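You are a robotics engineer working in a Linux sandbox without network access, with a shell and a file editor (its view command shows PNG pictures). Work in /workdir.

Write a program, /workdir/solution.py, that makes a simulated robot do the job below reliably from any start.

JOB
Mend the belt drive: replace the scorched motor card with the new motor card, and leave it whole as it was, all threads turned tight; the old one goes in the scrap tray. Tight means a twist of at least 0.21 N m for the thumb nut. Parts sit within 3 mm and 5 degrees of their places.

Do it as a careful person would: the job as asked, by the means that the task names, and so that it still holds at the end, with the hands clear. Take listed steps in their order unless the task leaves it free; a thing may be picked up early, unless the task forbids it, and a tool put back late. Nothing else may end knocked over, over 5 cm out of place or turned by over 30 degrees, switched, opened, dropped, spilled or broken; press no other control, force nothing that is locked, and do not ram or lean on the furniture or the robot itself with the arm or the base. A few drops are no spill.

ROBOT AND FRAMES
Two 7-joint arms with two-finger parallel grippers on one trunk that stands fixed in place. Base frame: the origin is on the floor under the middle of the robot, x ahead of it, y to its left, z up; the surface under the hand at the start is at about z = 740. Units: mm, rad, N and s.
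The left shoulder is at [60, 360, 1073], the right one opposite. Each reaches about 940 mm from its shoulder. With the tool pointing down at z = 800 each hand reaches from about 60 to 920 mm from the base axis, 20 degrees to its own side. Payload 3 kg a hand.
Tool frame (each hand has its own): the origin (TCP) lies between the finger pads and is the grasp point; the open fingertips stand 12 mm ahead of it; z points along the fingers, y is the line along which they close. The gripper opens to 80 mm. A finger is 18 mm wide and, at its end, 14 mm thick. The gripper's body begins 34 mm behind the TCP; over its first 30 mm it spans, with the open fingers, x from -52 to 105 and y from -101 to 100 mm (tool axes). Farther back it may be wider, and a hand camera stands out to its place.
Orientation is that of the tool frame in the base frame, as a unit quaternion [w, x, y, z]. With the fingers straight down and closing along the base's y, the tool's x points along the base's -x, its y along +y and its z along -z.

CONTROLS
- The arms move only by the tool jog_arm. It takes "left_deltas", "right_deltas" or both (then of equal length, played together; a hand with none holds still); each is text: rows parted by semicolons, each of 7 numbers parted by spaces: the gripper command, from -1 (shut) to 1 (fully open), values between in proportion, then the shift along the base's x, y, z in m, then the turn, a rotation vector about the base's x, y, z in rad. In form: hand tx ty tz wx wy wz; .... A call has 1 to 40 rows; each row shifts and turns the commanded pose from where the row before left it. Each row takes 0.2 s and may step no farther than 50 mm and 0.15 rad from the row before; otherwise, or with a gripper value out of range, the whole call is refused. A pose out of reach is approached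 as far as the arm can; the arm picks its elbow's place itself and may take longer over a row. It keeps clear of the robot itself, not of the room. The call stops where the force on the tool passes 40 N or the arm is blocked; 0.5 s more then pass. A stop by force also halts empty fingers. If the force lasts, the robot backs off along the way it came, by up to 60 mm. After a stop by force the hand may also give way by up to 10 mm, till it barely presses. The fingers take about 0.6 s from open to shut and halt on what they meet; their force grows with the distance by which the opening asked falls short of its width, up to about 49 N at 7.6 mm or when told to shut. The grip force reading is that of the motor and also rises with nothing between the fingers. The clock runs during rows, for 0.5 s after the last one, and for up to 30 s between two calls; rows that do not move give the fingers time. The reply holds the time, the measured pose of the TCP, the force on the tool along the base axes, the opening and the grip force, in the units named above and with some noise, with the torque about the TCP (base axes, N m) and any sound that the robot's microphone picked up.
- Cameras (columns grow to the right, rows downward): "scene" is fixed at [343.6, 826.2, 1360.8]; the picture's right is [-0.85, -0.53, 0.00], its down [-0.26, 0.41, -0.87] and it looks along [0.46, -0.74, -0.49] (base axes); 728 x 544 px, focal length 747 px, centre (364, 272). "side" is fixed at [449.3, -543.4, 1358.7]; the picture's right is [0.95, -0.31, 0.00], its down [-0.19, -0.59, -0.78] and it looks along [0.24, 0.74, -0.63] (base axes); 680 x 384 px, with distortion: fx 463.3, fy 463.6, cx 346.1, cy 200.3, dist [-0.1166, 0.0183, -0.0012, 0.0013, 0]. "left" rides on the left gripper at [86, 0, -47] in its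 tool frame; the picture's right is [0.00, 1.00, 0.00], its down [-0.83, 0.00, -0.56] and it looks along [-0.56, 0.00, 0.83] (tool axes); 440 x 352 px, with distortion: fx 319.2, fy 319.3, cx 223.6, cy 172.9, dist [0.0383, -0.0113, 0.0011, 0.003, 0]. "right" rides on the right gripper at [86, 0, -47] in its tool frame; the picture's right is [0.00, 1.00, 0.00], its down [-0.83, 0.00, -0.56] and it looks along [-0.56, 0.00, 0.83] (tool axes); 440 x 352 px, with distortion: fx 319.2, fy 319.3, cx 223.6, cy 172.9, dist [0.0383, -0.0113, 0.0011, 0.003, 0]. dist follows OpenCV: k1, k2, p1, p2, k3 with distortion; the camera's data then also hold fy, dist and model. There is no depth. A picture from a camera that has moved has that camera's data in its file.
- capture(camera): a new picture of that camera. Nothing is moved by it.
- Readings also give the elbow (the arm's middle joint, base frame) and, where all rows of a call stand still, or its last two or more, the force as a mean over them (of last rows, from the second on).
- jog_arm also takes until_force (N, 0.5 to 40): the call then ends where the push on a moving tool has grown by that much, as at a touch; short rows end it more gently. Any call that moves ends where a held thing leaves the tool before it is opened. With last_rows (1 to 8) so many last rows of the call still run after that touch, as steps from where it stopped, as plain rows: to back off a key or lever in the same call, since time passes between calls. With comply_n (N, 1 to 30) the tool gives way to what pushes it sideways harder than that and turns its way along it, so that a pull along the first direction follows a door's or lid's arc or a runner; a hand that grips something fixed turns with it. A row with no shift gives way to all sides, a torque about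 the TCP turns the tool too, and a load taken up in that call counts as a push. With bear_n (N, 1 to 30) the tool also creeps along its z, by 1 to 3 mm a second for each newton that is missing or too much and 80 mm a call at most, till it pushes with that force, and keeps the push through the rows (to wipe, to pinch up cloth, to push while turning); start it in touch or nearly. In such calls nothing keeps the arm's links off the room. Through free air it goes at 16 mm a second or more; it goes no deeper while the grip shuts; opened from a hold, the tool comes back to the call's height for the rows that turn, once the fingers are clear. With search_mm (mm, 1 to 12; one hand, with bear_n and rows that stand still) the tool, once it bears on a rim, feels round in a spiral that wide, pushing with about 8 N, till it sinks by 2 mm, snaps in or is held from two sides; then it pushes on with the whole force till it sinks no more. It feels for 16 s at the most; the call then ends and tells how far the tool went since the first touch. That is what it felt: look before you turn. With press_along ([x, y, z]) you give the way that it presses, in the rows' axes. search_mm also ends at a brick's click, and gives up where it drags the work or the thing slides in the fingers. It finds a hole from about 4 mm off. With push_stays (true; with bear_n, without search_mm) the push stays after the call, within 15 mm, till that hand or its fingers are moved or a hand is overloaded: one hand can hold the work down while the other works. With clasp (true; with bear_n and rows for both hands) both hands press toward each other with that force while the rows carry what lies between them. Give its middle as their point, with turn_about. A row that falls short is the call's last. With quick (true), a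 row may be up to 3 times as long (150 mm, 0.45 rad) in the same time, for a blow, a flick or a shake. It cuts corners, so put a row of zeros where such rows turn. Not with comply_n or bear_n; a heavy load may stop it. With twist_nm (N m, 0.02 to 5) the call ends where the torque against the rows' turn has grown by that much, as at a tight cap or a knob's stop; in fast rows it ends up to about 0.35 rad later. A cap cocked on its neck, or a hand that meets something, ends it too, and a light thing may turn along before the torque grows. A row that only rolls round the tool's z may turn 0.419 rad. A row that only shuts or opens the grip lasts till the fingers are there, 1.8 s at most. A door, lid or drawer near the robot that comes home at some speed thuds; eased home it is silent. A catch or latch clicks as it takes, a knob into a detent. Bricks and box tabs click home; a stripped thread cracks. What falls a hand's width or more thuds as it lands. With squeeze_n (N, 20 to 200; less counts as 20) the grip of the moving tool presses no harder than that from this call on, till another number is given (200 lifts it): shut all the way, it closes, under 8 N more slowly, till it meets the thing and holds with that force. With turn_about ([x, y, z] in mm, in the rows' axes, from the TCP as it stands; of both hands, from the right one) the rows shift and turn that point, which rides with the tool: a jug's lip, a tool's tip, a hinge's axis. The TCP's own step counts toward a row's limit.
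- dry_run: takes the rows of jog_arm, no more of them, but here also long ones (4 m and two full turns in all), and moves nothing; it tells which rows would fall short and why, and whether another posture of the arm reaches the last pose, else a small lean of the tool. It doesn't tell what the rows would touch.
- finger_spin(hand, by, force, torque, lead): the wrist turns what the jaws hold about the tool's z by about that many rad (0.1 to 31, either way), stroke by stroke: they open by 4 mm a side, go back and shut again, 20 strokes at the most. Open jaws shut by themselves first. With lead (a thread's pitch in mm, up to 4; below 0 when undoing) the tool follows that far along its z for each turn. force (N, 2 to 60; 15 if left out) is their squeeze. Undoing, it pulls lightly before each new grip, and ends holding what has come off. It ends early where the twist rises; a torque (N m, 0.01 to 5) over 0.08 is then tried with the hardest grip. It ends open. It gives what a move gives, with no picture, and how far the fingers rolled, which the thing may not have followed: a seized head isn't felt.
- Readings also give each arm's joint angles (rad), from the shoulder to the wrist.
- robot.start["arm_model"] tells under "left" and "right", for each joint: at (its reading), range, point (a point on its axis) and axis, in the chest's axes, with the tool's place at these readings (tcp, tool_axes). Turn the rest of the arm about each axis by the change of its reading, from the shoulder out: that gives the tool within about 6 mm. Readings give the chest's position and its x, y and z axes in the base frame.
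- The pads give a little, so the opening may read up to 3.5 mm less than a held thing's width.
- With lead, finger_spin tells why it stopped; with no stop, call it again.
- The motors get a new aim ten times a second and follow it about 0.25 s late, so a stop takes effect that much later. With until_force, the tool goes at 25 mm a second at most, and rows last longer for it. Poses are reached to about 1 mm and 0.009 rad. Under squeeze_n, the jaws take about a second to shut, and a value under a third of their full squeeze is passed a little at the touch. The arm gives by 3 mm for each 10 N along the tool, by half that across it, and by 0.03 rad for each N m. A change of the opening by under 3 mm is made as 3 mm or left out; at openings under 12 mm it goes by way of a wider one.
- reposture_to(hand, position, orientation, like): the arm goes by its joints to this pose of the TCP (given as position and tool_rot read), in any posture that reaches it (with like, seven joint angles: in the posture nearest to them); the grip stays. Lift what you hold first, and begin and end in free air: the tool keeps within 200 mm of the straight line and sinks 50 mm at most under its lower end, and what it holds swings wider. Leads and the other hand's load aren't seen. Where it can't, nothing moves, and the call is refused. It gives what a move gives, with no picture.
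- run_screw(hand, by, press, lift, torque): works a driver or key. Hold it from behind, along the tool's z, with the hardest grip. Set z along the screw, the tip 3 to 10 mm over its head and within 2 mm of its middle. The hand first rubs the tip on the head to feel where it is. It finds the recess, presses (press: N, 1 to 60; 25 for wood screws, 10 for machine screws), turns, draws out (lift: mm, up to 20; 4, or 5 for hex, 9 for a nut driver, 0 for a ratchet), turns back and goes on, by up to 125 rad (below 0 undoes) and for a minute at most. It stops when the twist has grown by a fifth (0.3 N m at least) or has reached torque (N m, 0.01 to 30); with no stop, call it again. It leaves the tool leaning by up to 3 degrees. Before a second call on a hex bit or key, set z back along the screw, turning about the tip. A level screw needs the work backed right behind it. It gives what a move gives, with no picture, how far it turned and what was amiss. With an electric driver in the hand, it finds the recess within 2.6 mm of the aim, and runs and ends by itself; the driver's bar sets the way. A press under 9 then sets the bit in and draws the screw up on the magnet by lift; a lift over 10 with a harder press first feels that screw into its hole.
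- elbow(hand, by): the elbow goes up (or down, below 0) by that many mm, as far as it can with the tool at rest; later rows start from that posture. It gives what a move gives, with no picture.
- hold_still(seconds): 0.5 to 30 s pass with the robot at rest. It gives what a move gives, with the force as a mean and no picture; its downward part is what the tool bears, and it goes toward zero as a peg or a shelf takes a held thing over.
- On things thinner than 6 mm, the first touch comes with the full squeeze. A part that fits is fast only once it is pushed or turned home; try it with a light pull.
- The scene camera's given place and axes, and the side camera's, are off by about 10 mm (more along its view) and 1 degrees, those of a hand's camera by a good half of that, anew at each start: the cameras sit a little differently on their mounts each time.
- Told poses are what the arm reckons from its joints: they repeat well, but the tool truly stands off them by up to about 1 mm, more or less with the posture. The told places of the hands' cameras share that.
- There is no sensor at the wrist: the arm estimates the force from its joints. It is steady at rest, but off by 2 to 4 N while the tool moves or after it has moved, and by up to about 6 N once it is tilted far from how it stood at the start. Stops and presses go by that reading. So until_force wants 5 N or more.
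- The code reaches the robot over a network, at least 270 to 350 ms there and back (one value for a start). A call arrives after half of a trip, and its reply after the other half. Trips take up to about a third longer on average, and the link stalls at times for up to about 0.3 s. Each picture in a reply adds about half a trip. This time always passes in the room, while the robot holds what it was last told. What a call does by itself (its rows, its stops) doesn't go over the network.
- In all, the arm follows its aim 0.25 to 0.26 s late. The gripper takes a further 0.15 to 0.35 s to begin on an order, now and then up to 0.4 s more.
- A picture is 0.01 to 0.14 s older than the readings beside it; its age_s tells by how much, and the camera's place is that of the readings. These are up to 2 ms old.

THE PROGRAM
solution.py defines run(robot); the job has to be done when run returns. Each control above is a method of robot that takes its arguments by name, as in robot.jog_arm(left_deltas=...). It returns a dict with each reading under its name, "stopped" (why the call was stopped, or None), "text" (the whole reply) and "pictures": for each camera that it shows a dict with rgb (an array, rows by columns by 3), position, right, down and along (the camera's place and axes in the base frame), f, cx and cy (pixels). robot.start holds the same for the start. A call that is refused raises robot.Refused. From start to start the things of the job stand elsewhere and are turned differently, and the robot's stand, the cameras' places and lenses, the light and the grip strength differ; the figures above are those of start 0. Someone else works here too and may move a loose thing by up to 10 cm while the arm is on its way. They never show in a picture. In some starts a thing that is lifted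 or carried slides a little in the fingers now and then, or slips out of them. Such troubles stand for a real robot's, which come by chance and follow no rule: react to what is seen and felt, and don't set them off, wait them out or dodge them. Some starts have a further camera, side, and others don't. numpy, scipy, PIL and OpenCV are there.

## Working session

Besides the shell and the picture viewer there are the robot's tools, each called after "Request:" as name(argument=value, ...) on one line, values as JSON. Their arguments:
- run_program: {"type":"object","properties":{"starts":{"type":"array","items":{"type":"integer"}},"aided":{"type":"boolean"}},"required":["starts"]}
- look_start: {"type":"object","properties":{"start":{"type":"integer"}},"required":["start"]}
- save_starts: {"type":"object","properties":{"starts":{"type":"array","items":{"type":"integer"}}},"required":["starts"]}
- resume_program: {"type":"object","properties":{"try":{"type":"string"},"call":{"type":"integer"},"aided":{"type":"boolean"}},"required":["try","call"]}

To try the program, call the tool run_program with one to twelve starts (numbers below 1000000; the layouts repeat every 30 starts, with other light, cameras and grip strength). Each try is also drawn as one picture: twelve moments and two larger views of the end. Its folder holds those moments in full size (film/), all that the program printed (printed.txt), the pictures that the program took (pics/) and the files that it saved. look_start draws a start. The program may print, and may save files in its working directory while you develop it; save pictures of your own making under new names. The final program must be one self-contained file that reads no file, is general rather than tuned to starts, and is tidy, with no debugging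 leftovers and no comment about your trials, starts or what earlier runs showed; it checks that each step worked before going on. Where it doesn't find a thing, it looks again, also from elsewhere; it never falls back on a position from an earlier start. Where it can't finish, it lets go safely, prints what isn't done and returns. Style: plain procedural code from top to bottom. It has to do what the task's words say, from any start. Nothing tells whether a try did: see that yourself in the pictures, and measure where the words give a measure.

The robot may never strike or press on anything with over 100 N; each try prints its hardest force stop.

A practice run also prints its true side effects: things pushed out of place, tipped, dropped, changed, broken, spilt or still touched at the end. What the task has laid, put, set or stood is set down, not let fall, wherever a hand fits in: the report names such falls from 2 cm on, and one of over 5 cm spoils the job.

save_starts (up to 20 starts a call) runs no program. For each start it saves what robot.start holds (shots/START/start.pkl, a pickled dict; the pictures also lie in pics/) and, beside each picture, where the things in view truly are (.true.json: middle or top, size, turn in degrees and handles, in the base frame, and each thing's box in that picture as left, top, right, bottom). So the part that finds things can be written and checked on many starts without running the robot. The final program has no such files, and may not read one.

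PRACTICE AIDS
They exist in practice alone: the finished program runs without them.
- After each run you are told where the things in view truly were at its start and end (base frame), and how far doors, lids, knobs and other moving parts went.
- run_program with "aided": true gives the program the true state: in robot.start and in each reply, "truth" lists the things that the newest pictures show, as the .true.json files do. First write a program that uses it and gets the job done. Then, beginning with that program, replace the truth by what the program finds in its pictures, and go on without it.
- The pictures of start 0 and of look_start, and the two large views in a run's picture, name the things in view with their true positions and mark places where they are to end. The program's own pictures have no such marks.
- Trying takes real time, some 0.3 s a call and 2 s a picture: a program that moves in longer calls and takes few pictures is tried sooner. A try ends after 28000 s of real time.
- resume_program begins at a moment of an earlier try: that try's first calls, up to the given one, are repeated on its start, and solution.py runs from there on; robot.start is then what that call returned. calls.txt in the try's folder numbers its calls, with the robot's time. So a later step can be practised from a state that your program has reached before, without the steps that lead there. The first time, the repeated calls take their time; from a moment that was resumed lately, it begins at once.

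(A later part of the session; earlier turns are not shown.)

View /workdir/runs/032_start93/film.png

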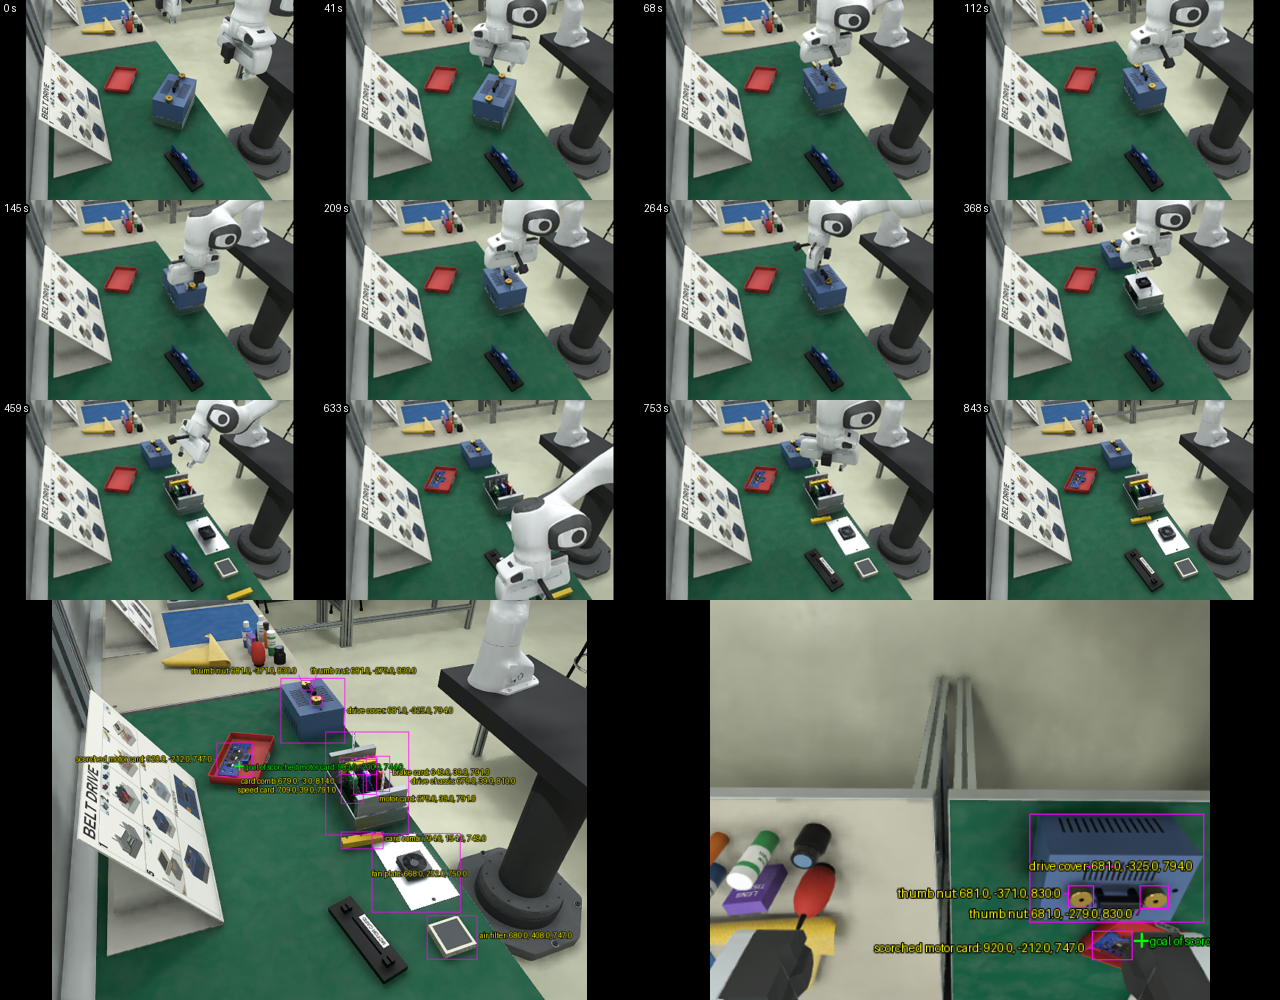

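```bash
cd /workdir && cat src/f_handle.py src/g_rescue.py
```

```text
# ---------------------------------------------------------------- finding things

SURE = 0.45
SURVEY = [('right', fingers_down(470, -200, 1150)), ('left', fingers_down(470, 520, 1150)),
          ('left', fingers_down(680, 330, 1130, 0, 15)), ('left', fingers_down(470, 150, 1150))]
SECOND_SURVEY = [('left', fingers_down(620, 0, 1150, 0, 10)), ('left', fingers_down(640, 560, 1130, -20, 10)),
                 ('right', fingers_down(640, -120, 1130, 20, 10)), ('right', fingers_down(560, -420, 1130, 0, 5))]


def middle_of(thing):
    return centre_of(thing['shape'], whereabouts(thing))


def recognise(view, thing):
    """Looks for the thing close to where it is believed to be, and notes its exact pose."""
    T, quality = search(view, thing['shape'], [thing['pose']], 10)
    if quality > SURE:  # parallel edges can lock a fit a few mm off, so it is tried again from all sides
        starts = [T @ frame(*shift) for shift in ((0, 0), (4, 0), (-4, 0), (0, 4), (0, -4))]
        fits = [fit_resting([view], thing['shape'], S, (2, 1.5, 1)) for S in starts]
        thing['pose'] = max([(fits[0][0], fits[0][1] + 0.03)] + fits, key=lambda fitted: fitted[1])[0]
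    return quality > SURE


def seek(views, thing):
    """Looks for the thing anywhere in the pictures. Labels are taken to face the robot."""
    size = np.ptp(thing['shape']['corners'], axis=0)
    heading = -90 if thing['pose'] is None else yaw_of(thing['pose'])
    best, best_merit = None, 0.0
    for level, view in product((0, -16, 16), views):  # an uncalibrated camera misjudges the distance
        if level and (best_merit > 0.7 or calibrated[view['hand']]):
            continue
        patches = blobs(view, thing['colours'], TABLE + size[2] / 2, 0.08 * size[0] * size[1], 3 * size @ size)
        places = [(point, 40) for point in patches[:5]] + ([] if thing['pose'] is None else [(thing['pose'][:3, 3], 110)])
        for point, radius in places:
            guesses = [frame(*point[:2], TABLE + level, heading + a) for a in range(0, 180, 15)]
            T, quality = search(view, thing['shape'], guesses, radius)
            merit = quality * (1 + likeness(view, thing['shape'], T)[1]) / 2
            if quality > SURE - 0.05 and merit > best_merit:
                best, best_merit = moved(T, *-level * view['told'][:3, 2] / view['told'][2, 2]), merit
    if best is not None:
        thing['pose'] = frame(*best[:3, 3], heading + wrap(yaw_of(best) - heading, 180))
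    return best is not None


def find(hand, thing):
    """Looks for a thing that is not where it should be: first round there, then all over the bench."""
    nearby = [] if thing['pose'] is None else [(hand, viewpoint(hand, middle_of(thing), 340, a)) for a in (0, 60, -60)]
    for eye, T in nearby + SECOND_SURVEY + SURVEY:
        if seek([view_from(eye, T)], thing):
            return
    raise Setback(f"the {thing['name']} is not to be seen")


def inspect(hand, thing, station):
    """Measures the thing from the tool frame that station() gives, following it if it has moved."""
    for _ in range(4):
        before = thing['pose']
        view = view_from(hand, station())
        if not recognise(view, thing):
            find(hand, thing)
        elif gap(before, thing['pose'])[0] < 14:
            return view
    raise Setback(f"the {thing['name']} cannot be made out")


def look_over(hand, thing, distance=270):
    return inspect(hand, thing, lambda: viewpoint(hand, middle_of(thing), distance))


def calibrate_camera(hand):
    """Finds the camera's true seat on the hand from four or more views of the closed drive, turned and shifted."""
    shape, views, poses = drive['shape'], [], []
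    for turn, aside in ((70, 0), (0, 70), (0, -70), (-70, 0), (-20, 55), (20, -55), (-100, 0)):
        aim = apply(frame(*middle_of(drive), bearing(hand, middle_of(drive))), aside * Y)
        view = view_from(hand, viewpoint(hand, aim, 240, turn * SIDE[hand]))
        guesses = [search(view, shape, [moved(drive['pose'], z=z)], 30)[0] for z in (-24, -12, 0, 12, 24)]
        T, quality = max((fit_free([view], shape, T) for T in guesses), key=lambda fitted: fitted[1])
        if quality > 0.7:
            views, poses = views + [view], poses + [T]
        if len(views) >= 4:
            T, quality = calibrate(views, shape, poses)
            if quality > 0.8:
                drive['pose'], calibrated[hand] = at_height(T, TABLE), True
                return
            mount_error[hand] = np.eye(4)
    find(hand, drive)
    raise Setback(f'the {hand} camera could not be calibrated')


# ---------------------------------------------------------------- picking and placing

RING = [apply(frame(yaw=angle), X) for angle in (0, 180, 90, 270, 45, 225, 135, 315)]
OFFSETS = ([frame()] * 2 + [frame(*1.2 * way) for way in RING] + [frame(yaw=1.5), frame(yaw=-1.5)]
           + [frame(*2.4 * way) for way in RING])


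def hover(hand, T):
    return at_height(T, max(T[2, 3] + 90, clear_height(hand, T) if T[2, 3] > TABLE + 60 else 0))


def descend(hand, thing, goal, opening):
    """From above, brings the open fingers round the thing."""
    go(hand, moved(goal, z=60), opening=opening)
    settle(hand, moved(goal, z=22))
    if not sink(hand, goal[2, 3], 3):
        thing['barred'].append(goal)
        raise Setback(f"the fingers did not get round the {thing['name']}")
    if not (thing['on'] or thing['glossy']) and likeness(photograph(hand), thing['shape'], thing['pose'])[0] < 0.1:
        raise Setback(f"the {thing['name']} is no longer between the fingers")


def reach_for(hand, thing, grip):
    """Measures the thing from close above and brings the open fingers round it. Returns its pose."""
    if thing['on'] or thing is drive:
        view = inspect(hand, thing['on'] or thing, lambda: hover(hand, whereabouts(thing) @ grip))
    else:
        view = view_from(hand, hover(hand, thing['pose'] @ grip))
        if not recognise(view, thing):
            raise Setback(f"the {thing['name']} is no longer in its place")
    T = whereabouts(thing)
    if thing['on']:
        closer, quality = fit_resting([view], thing['shape'], T, (2, 1.5, 1))
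        T = frame(*closer[:3, 3], yaw_of(T)) if quality > 0.6 and gap(T, closer)[0] < 3 else T
    descend(hand, thing, T @ grip, thing['opening'])
    return T


def grasp(hand, thing, grip, T, width):
    """Shuts the fingers on the thing that stands at T."""
    opening = jaws[hand]
    if abs(set_jaws(hand, 0, squeeze_n=thing['squeeze']) - width) > 3:
        set_jaws(hand, opening)
        raise Setback(f"the fingers missed the {thing['name']}")
    off = inv(pose_of(hand)) @ T @ grip
    slide = np.array([off[0, 3], 0, off[2, 3], 0, turn_between(np.eye(4), off)[1], 0])
    held[hand] = dict(thing=thing, grip=grip, width=width, slide=slide, grasp=nudge(slide) @ inv(grip))
    thing['pose'] = T


def measure_grasp(hand):
    """Sees whether the load has slid in the fingers."""
    hold = held[hand]
    thing, slide = hold['thing'], hold['slide']
    view = photograph(hand, mask_load=False)
    edge_on = thing['shape']['solids'] is CARD and hold['width'] == thing['width']

    def place(view, x):
        return inv(camera(view)) @ view['tool'] @ nudge(x) @ inv(hold['grip'])

    if edge_on:
        match = match_card_ends(view, place(view, np.zeros(6)))
        if match:
            slide = solve([view], [match], place, slide, np.array([1, 0.01, 10, 0.01, 1, 0.01]))
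    else:
        doubt, best = (0.2, 0.2, 5, 0.2, 0.2, 0.2) if thing['glossy'] else (4, 0.8, 4, 0.5, 4, 1), SURE - 0.05
        down = np.r_[-pose_of(hand)[2, :3], 0, 0, 0]
        for sunk, reaches in [(0, (2, 1.5, 1))] + [(sunk, (5, 4, 3, 2, 1)) for sunk in (0, 6, 12)]:
            x, quality = fit([view], thing['shape'], place, doubt, reaches, hold['slide'] + sunk * down)
            if quality > best + 0.05:
                slide, best = x, quality
    if np.abs(slide - hold['slide']).max() > (2.5 if edge_on or thing['glossy'] else 0):
        hold.update(slide=slide, grasp=nudge(slide) @ inv(hold['grip']))


def lift(hand, guided):
    """Lifts the load clear, feeling its way over the first stretch."""
    thing = held[hand]['thing']
    carrier = thing['on']
    rest_on(thing, None)
    if feel(hand, guided, 22):
        rest_on(thing, carrier)
        let_go(hand)
        raise Setback(f"the {thing['name']} does not come away")
    go(hand, at_height(pose_of(hand), clear_height(hand, pose_of(hand))), pace=20)


def pick(hand, thing, grip):
    grasp(hand, thing, grip, reach_for(hand, thing, grip), thing['width'])
    lift(hand, thing['entry'] if thing['on'] else 10)
    measure_grasp(hand)


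def lower(hand, target, carrier, to_rest=True):
    """Lowers the load onto the target. In the drive it feels round for its way in where it is caught too high."""
    hold = held[hand]
    thing, goal = hold['thing'], target @ inv(hold['grasp'])
    entry, rests = (thing['entry'], thing['rests']) if carrier else (25, 0)
    travel(hand, at_height(goal, clear_height(hand, goal)))
    for offset in OFFSETS:
        if carrier or not thing['fallen']:
            measure_grasp(hand)
        goal = target @ offset @ inv(hold['grasp'])
        settle(hand, moved(goal, z=entry), 0.45 if carrier else 3)
        down = sink(hand, goal[2, 3] + rests - 2, 4.5)
        if carrier is None:
            thing['fallen'] |= not down
        if carrier is None or (down and not to_rest):
            return
        if down and not link['reading']['stopped']:
            feel(hand, -5, pace=0.8)
        if down and pose_of(hand)[2, 3] > goal[2, 3] + rests - 5:
            return
        go(hand, moved(goal, z=entry), pace=10)
        if down:
            break
    raise Setback(f"the {thing['name']} does not come to rest in its place")


def put(hand, target, carrier=None, to_rest=True):
    thing = held[hand]['thing']
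    lower(hand, target, carrier, to_rest)
    rest_on(thing, carrier)
    thing['fallen'] &= carrier is None
    let_go(hand)


def let_go(hand):
    """Opens the fingers where they are and lifts them clear."""
    set_jaws(hand, max(held[hand]['thing']['opening'], held[hand]['width'] + 5), squeeze_n=200)
    hand_over(hand)
    go(hand, moved(pose_of(hand), z=40), pace=15)


# ---------------------------------------------------------------- parts that have been moved or have fallen

FOUND = 0.53
LEANS = (0, 15, -15, 30, -23, 42)
TILTS = rolled(22, -22, 45, -45) + [frame(pitch=angle) for angle in (22, -22, 45, -45)]


def can_lie(thing, T, heights):
    """Whether the part could lie at T: over the bench, on something, and not inside another one of its colours."""
    shape, middle = thing['all_round'], centre_of(thing['shape'], T)
    for twin in CASING + [old_card, new_card]:
        if twin is not thing and twin['colours'] == thing['colours'] and not twin['fallen']:
            point = apply(inv(whereabouts(twin)), middle)
            if any((s['normals'] @ point < s['offsets'] + 4).all() for s in twin['shape']['solids']):
                return False
    support = heights[footprint(shape['solids'], T)].max()
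    return grown(bare, 16)[cells(middle)] > 0 and lowest(shape, T) < TABLE + support + 15


def confirm(views, view, shape, T):
    """Tests a pose found in one view against the others, on the bench and along the line of sight: (quality, pose)."""
    def alike(T):
        return np.array([max(likeness(v, shape, T)[0], 0) for v in views])

    ray = camera(view)[:3, 3] - centre_of(shape, T)
    raised = max((moved(T, *ray * rise / ray[2]) for rise in range(-36, 37, 6)), key=lambda S: alike(S).sum())
    seeing = [v for v, score in zip(views, alike(raised)) if score > 0.2]
    if len(seeing) < min(2, len(views)):
        return 0.0, T
    fits = [(*fit_free(seeing, shape, raised, (10, 10, 10, 15, 15, 15)), 0.0)]
    if lowest(shape, T) < TABLE + 1 and lowest(shape, raised) < TABLE + 13:
        fits.append((*fit_resting(seeing, shape, T), 0.06))
    return max(((np.sqrt(edges * np.sort(alike(S))[-len(seeing):].mean()) + bonus, S) for S, edges, bonus in fits
                if lowest(shape, S) > TABLE - 2.5), key=lambda scored: scored[0], default=(0.0, T))


def locate(views, thing, postures, levels):
    """Looks for the part in these postures and near these heights over the bench: (quality, pose)."""
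    shape, heights, found = thing['all_round'], surroundings(thing)[1], [(0.0, thing['pose'])]
    size = np.sort(np.ptp(shape['corners'], axis=0))
    for view, level in product(views, levels):
        patches = blobs(view, thing['colours'], TABLE + level + size[0] / 2, 0.3 * size[0] * size[1], 2 * size @ size)
        places = [(point, 30) for point in patches[:5]] + [(middle_of(thing), 110)] * (len(views) > 1)
        for (point, radius), posture in product(places, postures):
            yaws = range(0, 180 if 1 < tilt_of(posture) < 179 else thing['period'], 15)
            guesses = [laid_at(shape, frame(yaw=yaw) @ posture, *point[:2], TABLE + level) for yaw in yaws]
            T, quality = search(view, shape, guesses, radius, keep=1)
            if quality > 0.3:
                quality, T = confirm(views, view, shape, T)
                if can_lie(thing, T, heights):
                    found.append((quality + 0.04 * (tilt_of(T) > 60), T))  # a part on its side shows more to bear out
        if max(quality for quality, _ in found) > 0.85:
            break
    return max(found, key=lambda scored: scored[0])


def nearer_hand(thing):
    """The hand that is nearer to the thing; one that is out already is let off a little."""
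    return min(SIDE, key=lambda hand: np.linalg.norm(middle_of(thing) - shoulder(hand))
               - 150 * (gap(pose_of(hand), idle_pose(hand))[0] > 30))


def sits_at(thing, seat):
    """Whether the part is in that seat. A nut whose middle is over its stud can only be on it."""
    off, play = inv(seat) @ thing['pose'], 3 + 2 * thing['glossy']
    shift = centre_of(thing['shape'], off) - centre_of(thing['shape'], frame(z=thing['rests'] / 2))
    square = tilt_of(off) < 5 and abs(wrap(yaw_of(off), thing['period'])) < 8
    return np.hypot(*shift[:2]) < play and abs(shift[2]) < play + thing['rests'] / 2 and (square or thing['glossy'])


def look_round(thing):
    """Looks for the part from three sides round where it was last. Notes how it lies, and if it is in its seat."""
    hand = nearer_hand(thing)
    views = [view_from(hand, viewpoint(hand, middle_of(thing), 320, turn * SIDE[hand])) for turn in (0, 70, -70)]
    quality, T = locate(views, thing, thing['postures'], (0, 60, 120))
    if quality < 0.7:
        better, leaning = locate(views, thing, TILTS, (0, 60, 120))
        if better > max(quality + 0.06 * (quality > FOUND), FOUND):
            quality, T = better, leaning
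    if quality < FOUND:
        return False
    turn = yaw_of(thing['pose']) - yaw_of(T)
    thing.update(pose=T @ frame(yaw=turn - wrap(turn, thing['period'])), fallen=False)
    for carrier in [drive, holder] if thing is new_card else [drive]:
        if sits_at(thing, whereabouts(dict(thing, on=carrier))):
            rest_on(thing, carrier)
    return True


def find_part(thing):
    """Makes sure of where a loose part is, if need be by searching the whole bench."""
    hand = nearer_hand(thing)
    if not thing['fallen'] and recognise(view_from(hand, viewpoint(hand, middle_of(thing), 270)), thing):
        return
    if look_round(thing):
        return
    for eye, station in SECOND_SURVEY + SURVEY:
        quality, T = locate([view_from(eye, station)], thing, thing['postures'], [0])
        if quality > FOUND:
            thing['pose'] = frame(*centre_of(thing['shape'], T)[:2], TABLE, yaw_of(thing['pose']))
            if look_round(thing):
                return
    raise Setback(f"the {thing['name']} is not to be seen")


def surroundings(thing):
    """The heights round the part: as they are, for the fingers, and widened, for the hand."""
    heights = relief(standing(*on_bench(thing)))
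    return heights, grown(heights, 8)


def fingers_caught(T, opening, heights):
    """How many points of the open fingers would meet something on their way down to T."""
    pair = [box(0, side * (opening / 2 + 7), 18, 14, -30, 12, DARK) for side in (-1, 1)]
    points = apply(T, lattice(pair, 6))
    return (points[:, 2] - TABLE < heights[cells(points)]).sum()


def untried(thing, T):
    return all(gap(T, barred)[0] > 8 or gap(T, barred)[1] > 20 for barred in thing['barred'])


def plan_grip(thing, T, room):
    """A hand and a grip that suit the part as it stands at T and also suit its seat, or None."""
    if tilt_of(T) > 2 or not thing['hold']:
        return None
    for hand, grip in [thing['hold'], *product(thing['hands'], grips(thing))]:
        if (spare_reach(hand, drive['pose'] @ thing['seat'] @ grip) > 5 and hand_fits(hand, T @ grip, room[1], 8)
                and not fingers_caught(T @ grip, thing['opening'], room[0]) and untried(thing, T @ grip)):
            return hand, grip
    return None


def pinches(thing, T, room):
    """Ways to take the part, lying at T, by a handle: hand, grip, width and the turn about its own axis in use."""
    found, floor = [], lowest(thing['all_round'], T) + 2
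    for yaw, (point, axis, width), sign in product(range(0, 360, thing['period']), thing['handles'], (1, -1)):
        S = T @ frame(yaw=yaw)
        point, across = apply(S, point), sign * S[:3, :3] @ axis
        if abs(across[2]) > 0.6:
            continue
        heading, roll = np.degrees([np.arctan2(-across[0], across[1]), np.arcsin(across[2])])
        for lean in LEANS:
            P = frame(yaw=heading, roll=roll) @ fingers_down(pitch=lean)
            P = moved(P, *point[:2], max(point[2] - 8, floor) - apply(P, fingers(width)['corners'])[:, 2].min())
            hands = [hand for hand in SIDE if hand_fits(hand, P, room[1], 8)]
            if hands and untried(thing, P) and not fingers_caught(P, width + 4, room[0]):
                cost = fingers_caught(P, width + 14, room[0]) + abs(lean) / 50 + abs(roll) / 20 + gap(P, T)[0] / 100
                found += [(cost, hand, inv(T) @ P, width, yaw) for hand in hands]
    return [pinch[1:] for pinch in sorted(found, key=lambda pinch: pinch[0])]


def vacancies(thing, room, roomy=False):
    """Free spots on the bench: the part's own place and those near it, or else the ones with most room round them."""
    reserved = [(t['shape']['solids'], t['place']) for t in PARKING_ORDER
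                if t['on'] and t is not thing and new_card['on'] is not drive]
    free = (grown(~bare, 12) == 0) & (grown(relief(standing(*on_bench(thing)) + reserved), 12) == 0)
    own, places = thing['place'], GRID[::6, ::6].reshape(-1, 3)
    cost = np.linalg.norm(places - (thing['pose'] if own is None else own)[:3, 3], axis=1)
    if roomy:
        cost = 0.1 * cost + np.abs(places[:, 0] - 620) / 2 - np.minimum(distance_to(room[0] > 0)[cells(places)], 170)
    length, width, height = np.ptp(thing['shape']['corners'], axis=0)
    floor = [box(0, 0, length + 16, max(width, height) + 16, 0, 1, OTHER)]
    spots = list(islice(free_poses(floor, places[np.argsort(cost)], free, range(-180, 180, 45)), 0, 1800, 3))
    own_is_free = own is not None and not room[0][footprint(thing['shape']['solids'], own)].any()
    return [own] + spots if own_is_free and not roomy else spots


def layings(hand, shape, grip, T, spots, room, drop=0):
    """The spots on which the hand can lay down its load, held as in T, each with the pose that goes with it."""
    if hand_clear(laid_at(shape, T, 0, 0, TABLE + drop) @ grip, np.zeros(bare.shape)):
        for spot in spots:
            target = laid_at(shape, spot @ T, *spot[:2, 3], spot[2, 3] + drop)
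            if hand_fits(hand, target @ grip, room[1], 12):
                yield spot, target


def rescues(thing, T, posture, spots, room):
    """Ways to bring the part from T into the posture: hand, grip, width, where it is let go and where it then lies.

    Where the hand cannot lean far enough, a low part is let go a little short of its posture and tips into it.
    """
    shape, choices = thing['all_round'], pinches(thing, T, room)
    low = np.ptp(apply(posture, shape['corners'])[:, 2]) < 30
    for short, drop in [(0, 0)] + [(10, 0), (18, 0), (12, 9), (20, 9)] * int(low):
        for hand, grip, width, yaw in choices:
            S = posture @ frame(yaw=-yaw) if tilt_of(posture) else posture
            lean = attitude(hand, S @ grip)[0]
            angle = np.linalg.norm(lean)
            if short <= angle < 66 + short and abs((S @ grip)[2, 1]) < 0.3:
                ways = layings(hand, shape, grip, turned(S, -lean * short / max(angle, 1)), spots, room, drop)
                for spot, target in islice(ways, 60):
                    yield hand, grip, width, target, laid_at(shape, spot @ S, *spot[:3, 3])


def slottings(T, room):
    """Ways to bring the new card from T into its guides, as deep as the leaning hand allows.

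    How steeply a card lies on other things is hard to see, so it has to stand upright or lie on the bare bench.
    """
    if tilt_of(T) < 30 or not room[0][footprint(CARD, T)].any():
        heights = grown(room[0], 4)
        for short, (hand, grip, width, _), flip in product((0, 6, 12, 18), pinches(new_card, T, room), (0, 180)):
            target = drive['pose'] @ new_card['seat'] @ frame(z=short, yaw=flip)
            if tilt_of(grip) > 120 and hand_fits(hand, moved(target, z=new_card['rests']) @ grip, heights, 12):
                yield hand, grip, width, target, target


def last_moves(thing, T, spots, room):
    """Moves from T that stand the part ready on the bench, or bring a card into the drive or the tray."""
    if thing is new_card:
        return slottings(T, room)
    if thing is old_card:
        return rescues(thing, T, thing['postures'][1], [tray['pose'] @ frame(z=4, yaw=a) for a in (0, 180)], room)
    return (way for way in rescues(thing, T, frame(), spots, room) if plan_grip(thing, way[-1], room))


def first_move(thing, T, spots, room, more, breadth):
    """A move from T after which so many more, by way of other postures, end with one of the last moves."""
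    if not more:
        return next(last_moves(thing, T, spots, room), None)
    steady = thing['postures'][1:3] if thing['shape']['solids'] is CARD else thing['postures']
    ways = (way for posture in steady for way in islice(rescues(thing, T, posture, spots, room), breadth))
    return next((way for way in ways if first_move(thing, way[-1], spots, room, more - 1, breadth)), None)


def plan_rescue(thing, room):
    spots = vacancies(thing, room, roomy=tilt_of(thing['pose']) > 50)
    plans = (first_move(thing, thing['pose'], spots, room, *effort) for effort in ((0, 0), (1, 8), (1, 120), (2, 8)))
    return next(filter(None, plans), None)


def rescue(thing, hand, grip, width, target):
    """Takes the part where it lies, by this grip, and lets it go at the target."""
    goal = thing['pose'] @ grip
    travel(hand, hover(hand, goal))
    descend(hand, thing, goal, width + (6 if fingers_caught(goal, width + 12, surroundings(thing)[0]) else 12))
    thing['fallen'] = True
    grasp(hand, thing, grip, thing['pose'], width)
    lift(hand, 20 if thing['pose'][2, 3] < TABLE + 30 else 60)
    put(hand, target, drive if thing is new_card and tilt_of(target) < 1 else None, to_rest=False)


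def pushers(thing, along):
    """Tool frames with the shut fingertips low behind the part, the most central and upright ones first."""
    middle, across = middle_of(thing), np.cross(Z, along)
    outline = apply(thing['pose'], lattice(thing['all_round']['solids'][:1], 4)) - middle
    for share, lean, turn in product((0, 0.35, -0.35, 0.7, -0.7), LEANS, range(0, 360, 90)):
        aside = share * np.abs(outline @ across).max()
        rear = (outline @ along)[np.abs(outline @ across - aside) < 18].min()
        P = fingers_down(yaw=np.degrees(np.arctan2(along[1], along[0])) + turn, pitch=lean)
        yield laid_at(fingers(0), P, *(middle + aside * across + (rear - 21) * along)[:2], TABLE + 2.5)


def plan_shove(thing, room):
    """A hand, where its fingertips start, and a shift along the bench that pushes the part into the open."""
    T, solids = thing['pose'], thing['all_round']['solids']
    outline, own = apply(T, lattice(solids[:1], 6)), footprint(solids, T)
    free = own | ((room[0] == 0) & ((grown(~bare, 8) == 0) | (grown(own, 12) > 0)))
    space, heights = distance_to(room[0] > 45), grown(room[0], 4)
    shifts = [apply(frame(yaw=a), length * X) for length in (50, 90, 130) for a in range(0, 360, 10)]
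    shifts.sort(key=lambda s: 0.3 * np.linalg.norm(s) + 0.3 * s[0] - min(space[cells(middle_of(thing) + s)], 130))
    for shift in shifts:
        if free[cells(outline + np.linspace(0, 1, 12)[:, None, None] * shift)].all():
            for P, hand in product(pushers(thing, unit(shift)), SIDE) if pinches(thing, moved(T, *shift), room) else []:
                way = (moved(P, *t * shift) for t in (0, 1, 0.5))
                if untried(thing, P) and all(hand_fits(hand, S, heights) and not fingers_caught(S, 0, heights) for S in way):
                    return hand, P, shift
    return None


def shove(thing, hand, start, shift):
    """Pushes the part along the bench with the shut fingertips."""
    travel(hand, hover(hand, start), 0)
    settle(hand, moved(start, z=25))
    thing['fallen'] = True
    thing['barred'].append(start)
    if sink(hand, start[2, 3], 3):
        send(hand, route(hand, [moved(pose_of(hand), *shift)], 5), until_force=12)
        thing['pose'] = moved(thing['pose'], *(pose_of(hand) - start)[:2, 3])
    go(hand, moved(pose_of(hand), *-3 * unit(shift)[:2], 40), pace=15)


def make_ready(thing, may_lie=False):
    """Sees to it that a loose part is where the job can go on with it, and notes the hand and grip for it there.

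    Where it may lie, a part that is found on the open bench is left alone. Tells whether it is to be taken.
    """
    if thing['on'] is cover or (thing['on'] and thing['fallen']):
        look_over(nearer_hand(drive), drive)
        thing['pose'] = whereabouts(thing)
        rest_on(thing, None)
    for _ in range(6):
        if thing['on'] is None:
            find_part(thing)
        if thing['on']:
            return True
        room, shape, T = surroundings(thing), thing['all_round'], thing['pose']
        if may_lie and lowest(shape, T) < TABLE + 2.5 and room[0][footprint(shape['solids'], T)].mean() < 3:
            return False
        if hold := plan_grip(thing, T, room):
            thing['hold'] = hold
            return True
        if way := plan_rescue(thing, room):
            rescue(thing, *way[:4])
        elif lowest(shape, T) > TABLE + 3:
            break
        elif way := any(nut['tight'] for nut in nuts) and plan_side_step(thing):
            carry_drive(*way, thing)
        elif way := plan_shove(thing, room):
            shove(thing, *way)
        else:
            break
    thing.update(fallen=True, barred=[])
    raise Setback(f"the {thing['name']} cannot be taken where it lies")


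def put_down(hand):
    """Sets a nut down on the cover, and any other load on its own place on the bench or the nearest free one."""
    thing, grasp = held[hand]['thing'], held[hand]['grasp']
    if thing['name'] == 'thumb nut' and not thing['fallen']:
        target, here = whereabouts(cover) @ thing['perch'], pose_of(hand)
        if gap(here, target)[0] < 60:
            go(hand, moved(here, *(target - here)[:2, 3], 10), pace=15)
        put(hand, target)
        return rest_on(thing, None if thing['fallen'] else cover)
    room, as_held = surroundings(thing), pose_of(hand) @ grasp if thing['fallen'] else frame()
    spots = vacancies(thing, room)
    for T in rolled(86, -86, 32, -32) if thing['shape']['solids'] is CARD else [as_held]:
        for _, target in layings(hand, thing['all_round'], inv(grasp), T, spots, room):
            if thing['fallen'] or plan_grip(thing, target, room):
                return put(hand, target)
    raise Setback(f"there is no room to put the {thing['name']} down")
```

```bash
cd /workdir && cat src/h_job.py
```

```text
# ---------------------------------------------------------------- the steps of the job

STROKE = 298.0
WRIST_MIDDLE = -45.0
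LEAD = 1 / 360
TIGHT = 0.3
ATTEMPTS = 8


def survey():
    views = [view_from(hand, T) for hand, T in SURVEY]
    for thing in (drive, holder, tray):
        if not seek(views, thing):
            find('left', thing)
    hand = 'left' if spare_reach('left', drive['pose'] @ drive['grip']) > 5 else 'right'
    calibrate_camera(hand)
    for thing in (holder, tray):
        seek(views, thing)
    for view in views:
        chart(view, (drive, holder, tray))


def set_drive_down(hand):
    feel(hand, -32, 22, pace=2)
    let_go(hand)


def carry_drive(end, *loose):
    """Carries the closed drive by its handle, just above the bench and round any loose parts."""
    def spare(choice):
        return min(spare_reach(choice[0], T @ choice[1]) for T in (drive['pose'], end))

    if gap(drive['pose'], end)[0] < 15 and gap(drive['pose'], end)[1] < 5:
        return
    hand, grip = max(product(SIDE, grips(drive)), key=lambda choice: min(spare(choice), 10))
    if not calibrated[hand]:
        calibrate_camera(hand)
    start = reach_for(hand, drive, grip)
    drive.setdefault('home', start)
    stations = plan_carry(start, end, standing(holder, tray, *loose))
    if stations is None:
        raise Setback('there is no free way for the drive')
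    grasp(hand, drive, grip, start, drive['width'])
    rest_height = pose_of(hand)[2, 3]
    for _ in range(4):
        if pose_of(hand)[2, 3] < rest_height + 5:
            go(hand, at_height(pose_of(hand), rest_height + 11), pace=3, slack=20)
    for T in stations:
        go(hand, at_height(T @ grip, rest_height + 8), pace=10, slack=15)
    set_drive_down(hand)
    look_over(hand, drive, 240)
    if gap(drive['pose'], end)[0] > 15:
        raise Setback('the drive is not where it was to stand')


def return_drive():
    if 'home' in drive:
        carry_drive(drive['home'])


def fetch_holder():
    """Draws the holder nearer by the new card's tab until the card can be taken from above."""
    look_over('left', holder)
    for _ in range(8):
        start, pinch = holder['pose'], pinch_on_tab()
        target = plan_fetch(grown(relief(standing(*on_bench(holder))), 10))
        if target is start:
            return
        if target is None:
            break
        longest = 110 if pinch[1, 3] > -3 else 35  # a pinch at the tab's edge lets the holder rock
        target, goal = between(start, target, min(1, longest / gap(start, target)[0])), start @ pinch
        travel('left', moved(goal, z=30), 54)
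        settle('left', moved(goal, z=20))
        feel('left', goal[2, 3] - pose_of('left')[2, 3])
        if 28 < set_jaws('left', 0, squeeze_n=200) < 35:
            go('left', target @ pinch, pace=6)
            holder['pose'] = target
        set_jaws('left', 54)
        go('left', moved(pose_of('left'), z=30), pace=10)
        look_over('left', holder)
        holder['drawn'] = holder.get('drawn', 0) + (holder['pose'] - start)[:2, 3]
    raise Setback('the new card is out of reach')


def return_holder():
    """Pushes the empty holder back by as much as it was drawn."""
    if 'drawn' not in holder:
        return
    look_over('left', holder)
    home = holder.setdefault('home', moved(holder['pose'], *-holder['drawn']))
    for _ in range(3):
        start, end = plan_push(home, grown(relief(standing(drive, tray)), 10))
        if start is None or gap(holder['pose'], home)[0] < 20:
            break
        travel('left', moved(start, z=25), 80)
        feel('left', start[2, 3] - 8 - pose_of('left')[2, 3], pace=1.6)
        go('left', moved(pose_of('left'), z=3))
        send('left', route('left', [at_height(end, pose_of('left')[2, 3])], 4), until_force=24)
        holder['pose'] = moved(holder['pose'], *(pose_of('left') - start)[:2, 3]) @ frame(y=-16)
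        go('left', moved(pose_of('left'), *(start - end)[:2, 3] * 0.1, 30), pace=10)
        look_over('left', holder)
    if gap(holder['pose'], home)[0] > 45:
        raise Setback('the card holder is not back in its place')


def allot_parking():
    chart(view_from(*SURVEY[-1]), (drive, holder, tray))
    laying = plan_scrapping(drive['pose'])[2]
    plans = laying is not None and plan_parking(drive['pose'], holder['pose'], laying, (32, 16, 10, 6))
    if not plans:
        raise Setback('there is no room on the bench for the parts')
    for thing, (hand, grip, place) in zip(PARKING_ORDER, plans):
        thing.update(hold=(hand, grip), place=place)


def wind_back(hand, nut, to_angle):
    """Opens the fingers round the nut and rolls the wrist to that angle."""
    here, opening = pose_of(hand), nut['opening']
    if send(hand, [(opening, here)] + roll_steps(here, opening, to_angle - wrist_angle(hand))):
        raise Setback('the fingers caught on the nut')


def stroke(hand, nut, height, angle, squeeze, **options):
    """Centres open fingers on the nut at that height over its seat, shuts them and turns. Tells if it was stopped."""
    start, steps = pose_of(hand), []
    if jaws[hand]:
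        middle = moved(whereabouts(nut) @ nut['grip'], z=np.clip(height, 0, nut['rests']))[:3, 3]
        off = middle - start[:3, 3]
        start = fingers_down(*start[:3, 3] + off * (np.abs(off) > 0.8), attitude(hand, start)[1])
        steps = [(jaws[hand], start)]
    stopped = send(hand, steps + [(0, start)] + roll_steps(start, 0, angle), squeeze_n=squeeze, **options)
    if abs(reading(hand, 'width') - nut['width']) > 3:
        nut['fallen'] = True
        raise Setback('the fingers lost the nut')
    return bool(stopped)


def undo_nut(hand, nut, grip):
    """Turns the nut until a light pull takes it off its stud."""
    reach_for(hand, nut, grip)
    for count in range(14):
        wind_back(hand, nut, WRIST_MIDDLE - STROKE / 2)
        stroke(hand, nut, count * STROKE * LEAD, STROKE, 200)
        if count < 7:
            continue
        before = pose_of(hand)
        held[hand] = dict(thing=nut, grip=grip, width=nut['width'], slide=np.zeros(6), grasp=inv(grip))
        rest_on(nut, None)
        if not feel(hand, 12, 8) and pose_of(hand)[2, 3] > before[2, 3] + 8:
            return
        held[hand] = None
        rest_on(nut, drive)
        go(hand, before)
    raise Setback('the thumb nut does not come off')


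def run_down(hand, nut):
    """Runs a nut that has just been set on its stud nearly down, in a grip too light to harm the thread."""
    height, squeeze = nut['rests'], 200
    for _ in range(8):
        before = wrist_angle(hand)
        angle = min(before - WRIST_MIDDLE + STROKE / 2, (height - 0.45) / LEAD)
        stopped = stroke(hand, nut, height, -angle, squeeze, twist_nm=0.6)
        height, squeeze = height - (before - wrist_angle(hand)) * LEAD, 20
        if stopped or height < 0.6:
            break
        wind_back(hand, nut, WRIST_MIDDLE + STROKE / 2)
    wind_back(hand, nut, WRIST_MIDDLE)


def tighten_nut(hand, nut):
    """Turns the nut in the hardest grip until it has twice in a row stood the twist without turning on."""
    height, stops = (whereabouts(nut) @ nut['grip'])[2, 3] + 1.5, 0
    for _ in range(10):
        if not stops:
            go(hand, at_height(pose_of(hand), height), pace=5, opening=nut['opening'])
        link['reading'] = link['robot'].finger_spin(hand=hand, by=8, force=60, torque=TIGHT, lead=LEAD * 360)
        jaws[hand] = reading(hand, 'width')
        stops = stops + 1 if link['reading']['stopped'] else 0
        if stops > 1 and abs(link['reading']['fingers rolled']) < 0.3:
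            return go(hand, moved(pose_of(hand), z=40), pace=15, opening=nut['opening'])
    raise Setback('the thumb nut does not come tight')


def park(thing):
    """Takes the part off the drive, or from wherever it has got to, and sets it aside."""
    if not make_ready(thing, may_lie=True):
        return
    hand, grip = thing['hold']
    (undo_nut if thing['on'] is drive and thing['name'] == 'thumb nut' else pick)(hand, thing, grip)
    put_down(hand)
    if thing['fallen']:
        raise Setback(f"the {thing['name']} did not come down flat")


def check_seated(hand, thing, grip):
    view = inspect(hand, drive, lambda: hover(hand, whereabouts(thing) @ grip))
    doubt = (0.5, 0.5, 4, 0.5, 0.5, 0.5) if thing['glossy'] else (3, 3, 3, 2, 2, 2)
    T, quality = fit_free([view], thing['shape'], whereabouts(thing), doubt, (3, 2, 1.5, 1))
    if quality < SURE or gap(T, whereabouts(thing))[0] > 4:
        thing['fallen'] = True
        make_ready(thing)
        if thing['on'] is not drive:
            raise Setback(f"the {thing['name']} did not sit in its place")


def fetch(hand, thing, grip):
    """Measures the part's seat with an empty hand, then picks the part up. Returns the seat."""
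    inspect(hand, drive, lambda: hover(hand, drive['pose'] @ thing['seat'] @ grip))
    pick(hand, thing, grip)
    return drive['pose'] @ thing['seat']


def refit(thing):
    make_ready(thing)
    hand, grip = thing['hold']
    if thing['on'] is None:
        put(hand, fetch(hand, thing, grip), drive)
    check_seated(hand, thing, grip)


def refit_nut():
    """Refits one of the nuts. If they give trouble, they are tried by turns."""
    nut = min(nuts, key=lambda n: (n['tight'], n['on'] is not drive, n['tries'], n['on'] is None))
    nut['tries'] += 1
    make_ready(nut)
    hand, grip = nut['hold']
    if nut['on'] is None:
        lower(hand, fetch(hand, nut, grip), drive)
        rest_on(hand_over(hand), drive)
        run_down(hand, nut)
    else:
        reach_for(hand, nut, grip)
        wind_back(hand, nut, WRIST_MIDDLE)
    tighten_nut(hand, nut)
    check_seated(hand, nut, grip)
    nut['tight'] = True


def lay_in_tray(hand):
    """Leans the card into the tray and lets it sink onto the floor on the opening fingers."""
    look_over(hand, tray, 320)
    measure_grasp(hand)
    T = plan_laying(hand, held[hand]['grasp'], grown(relief(standing(*on_bench(tray))), 10))[0]
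    if T is None:
        raise Setback('the scrap tray is out of reach')
    travel(hand, moved(T, z=30))
    feel(hand, T[2, 3] - 2 - pose_of(hand)[2, 3])
    if pose_of(hand)[2, 3] > T[2, 3] + 14:
        raise Setback('the scorched card does not reach the floor of the tray')
    here = pose_of(hand)
    hand_over(hand)['fallen'] = True
    send(hand, [(opening, here) for opening in range(16, 81, 8)])
    go(hand, here @ frame(z=-30), pace=5)


def scrap_old_card():
    if old_card['on'] is None and not any(held.values()):
        find_part(old_card)
        way = old_card['on'] is None and plan_rescue(old_card, surroundings(old_card))
        if way:
            rescue(old_card, *way[:4])
    if old_card['on'] is drive:
        hand, grip = plan_scrapping(drive['pose'])[:2]
        pick(hand, old_card, grip)
    for hand in SIDE:
        if held[hand]:
            lay_in_tray(hand)
    view = look_over(nearer_hand(tray), tray)
    uv = pixels(view, apply(inv(camera(view)) @ tray['pose'], lattice([box(0, 0, 170, 100, 7, 7, RED)], 5)))
    column, row = np.round(uv[open_to_view(view, uv)]).astype(int).T
    if np.mean(view['colours'][row, column] != RED) < 0.2:
        raise Setback('the scorched card is not in the tray')


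def fit_new_card():
    """Lowers the new card onto its connector and presses it home with the shut fingertips."""
    if held['left']:
        new_card['fallen'] = True  # if this second try fails too, the card is laid down and taken anew
        look_over('left', drive)
        put('left', drive['pose'] @ new_card['seat'], drive)
    make_ready(new_card)
    if new_card['on'] is holder:
        look_over('left', holder)
        if not card_within_reach(holder['pose'], surroundings(holder)[0], 0):
            fetch_holder()
        ends = whereabouts(new_card), drive['pose'] @ new_card['seat']
        grip = max(grips(new_card), key=lambda g: min(spare_reach('left', T @ g) for T in ends))
        put('left', fetch('left', new_card, grip), drive)
    home = whereabouts(new_card) @ fingers_down(z=84.4)
    travel('left', moved(home, z=20), 0)
    for force in (28, 33, 38):
        feel('left', home[2, 3] - 18 - pose_of('left')[2, 3], force, pace=1.2)
        snapped = 'snap' in link['reading']['text'] or pose_of('left')[2, 3] < home[2, 3] + 1
        go('left', moved(home, z=40), pace=15, slack=25)
        if snapped:
            return check_seated('left', new_card, new_card['grip'])
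        settle('left', moved(home, z=12))
    go('left', moved(home, z=40), pace=15)
    pick('left', new_card, new_card['grip'])
    raise Setback('the new card does not go home')


def set_up():
    carry_drive(plan_work_spot())
    for hand in SIDE:
        if not calibrated[hand]:
            calibrate_camera(hand)


def recover():
    """After a setback, lifts both hands clear and puts down what they hold. A card is kept for another try."""
    for hand in SIDE:
        thing = held[hand] and held[hand]['thing']
        if thing is drive:
            set_drive_down(hand)
        elif not thing and jaws[hand] == 0:
            set_jaws(hand, min(reading(hand, 'width') + 10, 80), squeeze_n=200)
        here = pose_of(hand)
        if here[2, 3] < clear_height(hand, here) - 5:
            feel(hand, clear_height(hand, here) - here[2, 3], 25)
        wound = (wrist_angle(hand) - WRIST_MIDDLE) * SIDE[hand]
        if abs(wound) > 130:
            send(hand, roll_steps(pose_of(hand), jaws[hand], -60 * np.sign(wound)))
        if held[hand] and (thing['fallen'] or thing['shape']['solids'] is not CARD):
            put_down(hand)


def persist(step, *arguments):
    """Runs a step, and again after each setback. Tells whether it was done."""
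    for attempt in range(ATTEMPTS):
        try:
            if attempt:
                recover()
            step(*arguments)
            return True
        except (Setback, link['robot'].Refused) as trouble:
            print(f'Setback: {trouble}.')
    return False


def withdraw():
    """Puts down whatever is still held and brings both hands clear of the work."""
    old_card['fallen'] = new_card['fallen'] = True
    with suppress(Setback):
        recover()
    for hand in SIDE:
        if held[hand]:
            feel(hand, TABLE + 15 - pose_of(hand)[2, 3])
            let_go(hand)
        travel(hand, idle_pose(hand))


def run(robot):
    link.update(robot=robot, reading=robot.start)
    steps = [('find the drive, the new card and the tray', survey),
             ('bring the drive within reach', set_up),
             ('bring the new card within reach', fetch_holder),
             ('find room for the parts', allot_parking)]
    steps += [(f"take off the {t['name']}", park, t) for t in CASING]
    steps += [('put the scorched card in the tray', scrap_old_card), ('fit the new card', fit_new_card)]
    steps += [(f"refit the {t['name']}", refit, t) for t in CASING[:1:-1]] + [('refit a thumb nut', refit_nut)] * 2
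    tidying = [('put the card holder back', return_holder), ('put the drive back', return_drive)]
    while steps and persist(*steps[0][1:]):
        steps.pop(0)
    undone = steps + tidying if steps else [step for step in tidying if not persist(step[1])]
    persist(withdraw)
    if undone:
        print('Not done: ' + '; '.join(step[0] for step in undone) + '.')
```

```bash
cd /workdir && for s in 84 85 86 87 88 89 90 91 92 94 95; do echo "== $s"; grep -E '^   seated|finger_spin|tighten' runs/032_start$s/log.txt | grep -E 'seated' | awk '{printf "%s ", $0; print ""}' | sed -E 's/ +/ /g; s/seated //' | cut -c1-60 | tr '\n' ';'; echo; done
```

```text
== 84
 new card None [-0.63 -0.72 -0.02 -0.59 0.55 0.16] 0.80 ; card comb None [-0.09 -0.16 2.48 0.08 0.03 0.44] 0.95 ; card comb None [ 0.2 0.26 -0.92 0.27 0.12 0.19] 1.00 ; fan plate None [0.39 0.08 0.96 0.12 0.16 0.15] 0.93 ; air filter None [ 0. 0.06 -0.07 0.35 -0.17 0.14] 1.00 ; cover None [-0.34 -0.04 0.08 -0.03 0.22 -0. ] 0.97 ; thumb nut None [ 0.16 -0.62 0.1 0.18 0.04 -0. ] 0.75 ; thumb nut None [ 0.1 -0.66 -0.29 0.18 0.01 -0. ] 0.77 ;
== 85
 new card None [ 1.08 0.12 -1.2 -0.05 -0.31 0.04] 0.84 ; card comb None [ 0.02 -0.57 2.96 -0.71 -0.01 -0.05] 1.00 ; card comb None [-0.01 -0.4 0.19 -0.07 -0.09 -0.63] 1.00 ; fan plate None [ 0.21 0.06 0.49 0.22 -0.03 -0.24] 0.94 ; air filter None [ 0. 0.23 -0.05 0.19 0.01 0.23] 0.98 ; cover None [-0.25 0.08 0.27 0.1 0.08 0.05] 0.99 ; thumb nut None [ 0.14 -0.81 -0.58 0.22 0.01 -0.02] 0.93 ; thumb nut None [ 0.08 -0.83 -0.35 0.21 0. -0.01] 0.84 ;
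== 86
 new card None [-0.45 -0.6 1.02 -0.24 0.16 -0.07] 0.75 ; card comb None [ 0.43 -0.07 1.68 0.23 0.01 -0.07] 1.00 ; card comb None [-0.2 0.01 -0.31 0.29 -0.06 -0.06] 1.00 ; fan plate None [ 0.22 0.03 0.71 0.12 -0.07 -0.18] 0.92 ; air filter None [-0.04 0.11 0.04 0.06 0.1 0.3 ] 1.00 ; cover None [-0.2 0.07 0.25 0.07 0.05 0.03] 0.98 ; thumb nut None [-0.01 -0.5 -1.11 0.13 -0.02 -0.01] 0.89 ; thumb nut None [-0. -0.28 -0.9 0.06 -0.04 -0.01] 0.96 ;
== 87
 new card None [ 0.13 -0.04 -0.33 -0.02 0.29 -0.12] 0.73 ; card comb None [-0.17 -0.3 2.04 0.1 -0.04 0.03] 1.00 ; card comb None [ 0.23 0.64 -1.11 0.24 -0.09 0.16] 1.00 ; fan plate None [-0.44 0.03 0.91 0.13 -0.01 0.27] 0.97 ; air filter None [ 0.08 0.02 -0.05 0.11 -0.27 0.22] 0.99 ; cover None [-0.39 0.01 0.48 0.05 0.1 0.02] 0.97 ; thumb nut None [-0.07 -0.41 -1.45 0.1 -0.06 -0. ] 0.89 ; thumb nut None [-0.05 -0.27 -1.33 0.05 -0.08 -0. ] 0.88 ;
== 88
 new card None [-0.6 -1.64 1.89 -1.32 -0.6 -0.03] 0.83 ; card comb None [-0.14 0.26 0.48 -0.42 -0.05 -0.17] 1.00 ; card comb None [ 0.41 -0.3 -0.8 0.41 0.07 0.14] 1.00 ; fan plate None [-0.45 0.09 0.93 0.12 -0.11 0.29] 0.94 ; air filter None [-0.03 0.13 -0.15 0.31 -0.1 -0.23] 1.00 ; cover None [ 0.34 0.05 0.15 0.05 -0.19 -0.02] 0.98 ; thumb nut None [ 0.07 -0.29 -0.41 0.07 -0.02 -0.01] 0.91 ; thumb nut None [ 0. -0.77 -0.15 0.17 -0.06 -0. ] 0.91 ;
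== 89
 new card None [ 0.05 -0.26 -0.18 -0.14 0.16 -0.14] 0.80 ; card comb None [-0.19 -0.52 0.18 -0.1 0.28 -0.73] 0.97 ; card comb None [-0.07 -0.19 -1.64 0.35 0.32 0.28] 0.95 ; fan plate None [-0.11 -0.01 0.79 0.2 0.03 -0.23] 0.90 ; air filter None [ 0.07 0.09 -0.05 -0.18 -0.13 -0.12] 0.98 ; cover None [-0.14 0.01 0.01 0.01 0.1 0. ] 0.98 ; thumb nut None [ 0.14 -0.8 -0.45 0.23 0.04 -0. ] 0.77 ; thumb nut None [ 0.1 -0.02 -0.49 0.02 -0.01 0. ] 0.88 ;
== 90
 new card None [ 0.51 -0.02 -1.09 -0.09 0. 0.07] 0.81 ; card comb None [-0.21 0.06 0.31 -0.11 -0.1 -0.48] 1.00 ; card comb None [ 0.35 -0.3 -0.31 -0.17 0.24 -0.32] 0.96 ; fan plate None [ 0.46 0.04 0.96 0.04 0.06 -0.15] 0.98 ; air filter None [-0.09 -0.02 -0.1 -0.3 0.37 0.29] 1.00 ; cover None [-0.31 0.05 0.15 0.05 0.16 0.02] 0.98 ; thumb nut None [ 0.06 -0.22 -0.49 0.08 -0.01 -0. ] 0.82 ; thumb nut None [ 0.05 0.31 -0.65 -0.04 -0.02 -0. ] 0.86 ;
== 91
 new card None [-0.59 -0.1 -0.1 0.15 0.36 -0.13] 0.76 ; card comb None [ 0.02 -0.48 0.02 0.06 -0.08 0.07] 0.95 ; card comb None [ 0.35 -0.1 -1.48 0.48 0.01 0.4 ] 0.94 ; fan plate None [ 0.49 0.07 0.84 0.1 -0.04 -0.04] 0.96 ; air filter None [ 0.13 0.02 -0.56 -0.26 0.16 -0.04] 1.00 ; cover None [-0.17 -0.12 -0.01 -0.12 0.12 -0.04] 0.98 ; thumb nut None [ 0.18 -0.01 0.92 0. 0.04 -0. ] 0.77 ; thumb nut None [ 0.2 0.37 0.65 -0.08 0.05 0. ] 0.89 ;
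== 92
 new card None [ 0.16 0.19 -0.86 -0.09 0.39 -0. ] 0.71 ; card comb None [ 0.17 -0.23 -0.79 0.16 0.06 -0.2 ] 1.00 ; card comb None [ 0.5 0.37 1.4 -0.51 0.2 0.04] 1.00 ; fan plate None [ 0.41 -0.01 0.8 0.1 0.09 0.05] 0.96 ; air filter None [-0.03 0.12 -0.27 0.18 -0.25 -0.02] 1.00 ; cover None [-0.28 -0.04 0.14 -0.04 0.15 -0.01] 0.97 ; thumb nut None [ 0.01 0.06 -0.97 0. -0.02 -0. ] 0.81 ; thumb nut None [-0.02 -0.55 -1.01 0.13 -0.06 0. ] 0.82 ;
== 94
 new card None [ 0.6 0.02 -1.92 -0.18 -0.31 0.05] 0.81 ; card comb None [-0.1 -0.68 1.28 -0.4 0.49 -0.18] 0.99 ; card comb None [ 0.16 0.51 2.25 -0.55 0.01 0.3 ] 1.00 ; fan plate None [ 0.73 0.12 0.97 -0.06 0.08 0.3 ] 0.97 ; air filter None [ 0. 0.08 -0.16 0.12 -0.16 -0.23] 1.00 ; cover None [-0.1 0.04 -0.39 0.02 0.21 0.01] 0.98 ; thumb nut None [ 0.09 -0.77 -0.19 0.2 0.01 0. ] 0.79 ; thumb nut None [ 0.11 -0.6 -0.8 0.15 0.03 0. ] 0.81 ;
== 95
 new card None [ 0.66 -0.16 -0.62 -0.12 -0.19 -0.16] 0.74 ; card comb None [-0.03 -0.38 -0.11 -0.45 0.18 0.25] 1.00 ; card comb None [-0.09 0.04 -1.32 0.54 0.34 0.66] 0.95 ; fan plate None [-0.28 -0.05 0.92 0.07 -0.11 -0.07] 0.90 ; air filter None [ 0.15 0.09 -0.37 -0.19 0.12 0.01] 0.98 ; cover None [ 0.12 0.12 -0.02 0.12 -0.1 -0.05] 0.98 ; thumb nut None [ 0.12 -0.54 -0.47 0.15 0.02 0.01] 0.81 ; thumb nut None [ 0.12 -0.68 -0.63 0.18 -0. 0.01] 0.82 ;
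```

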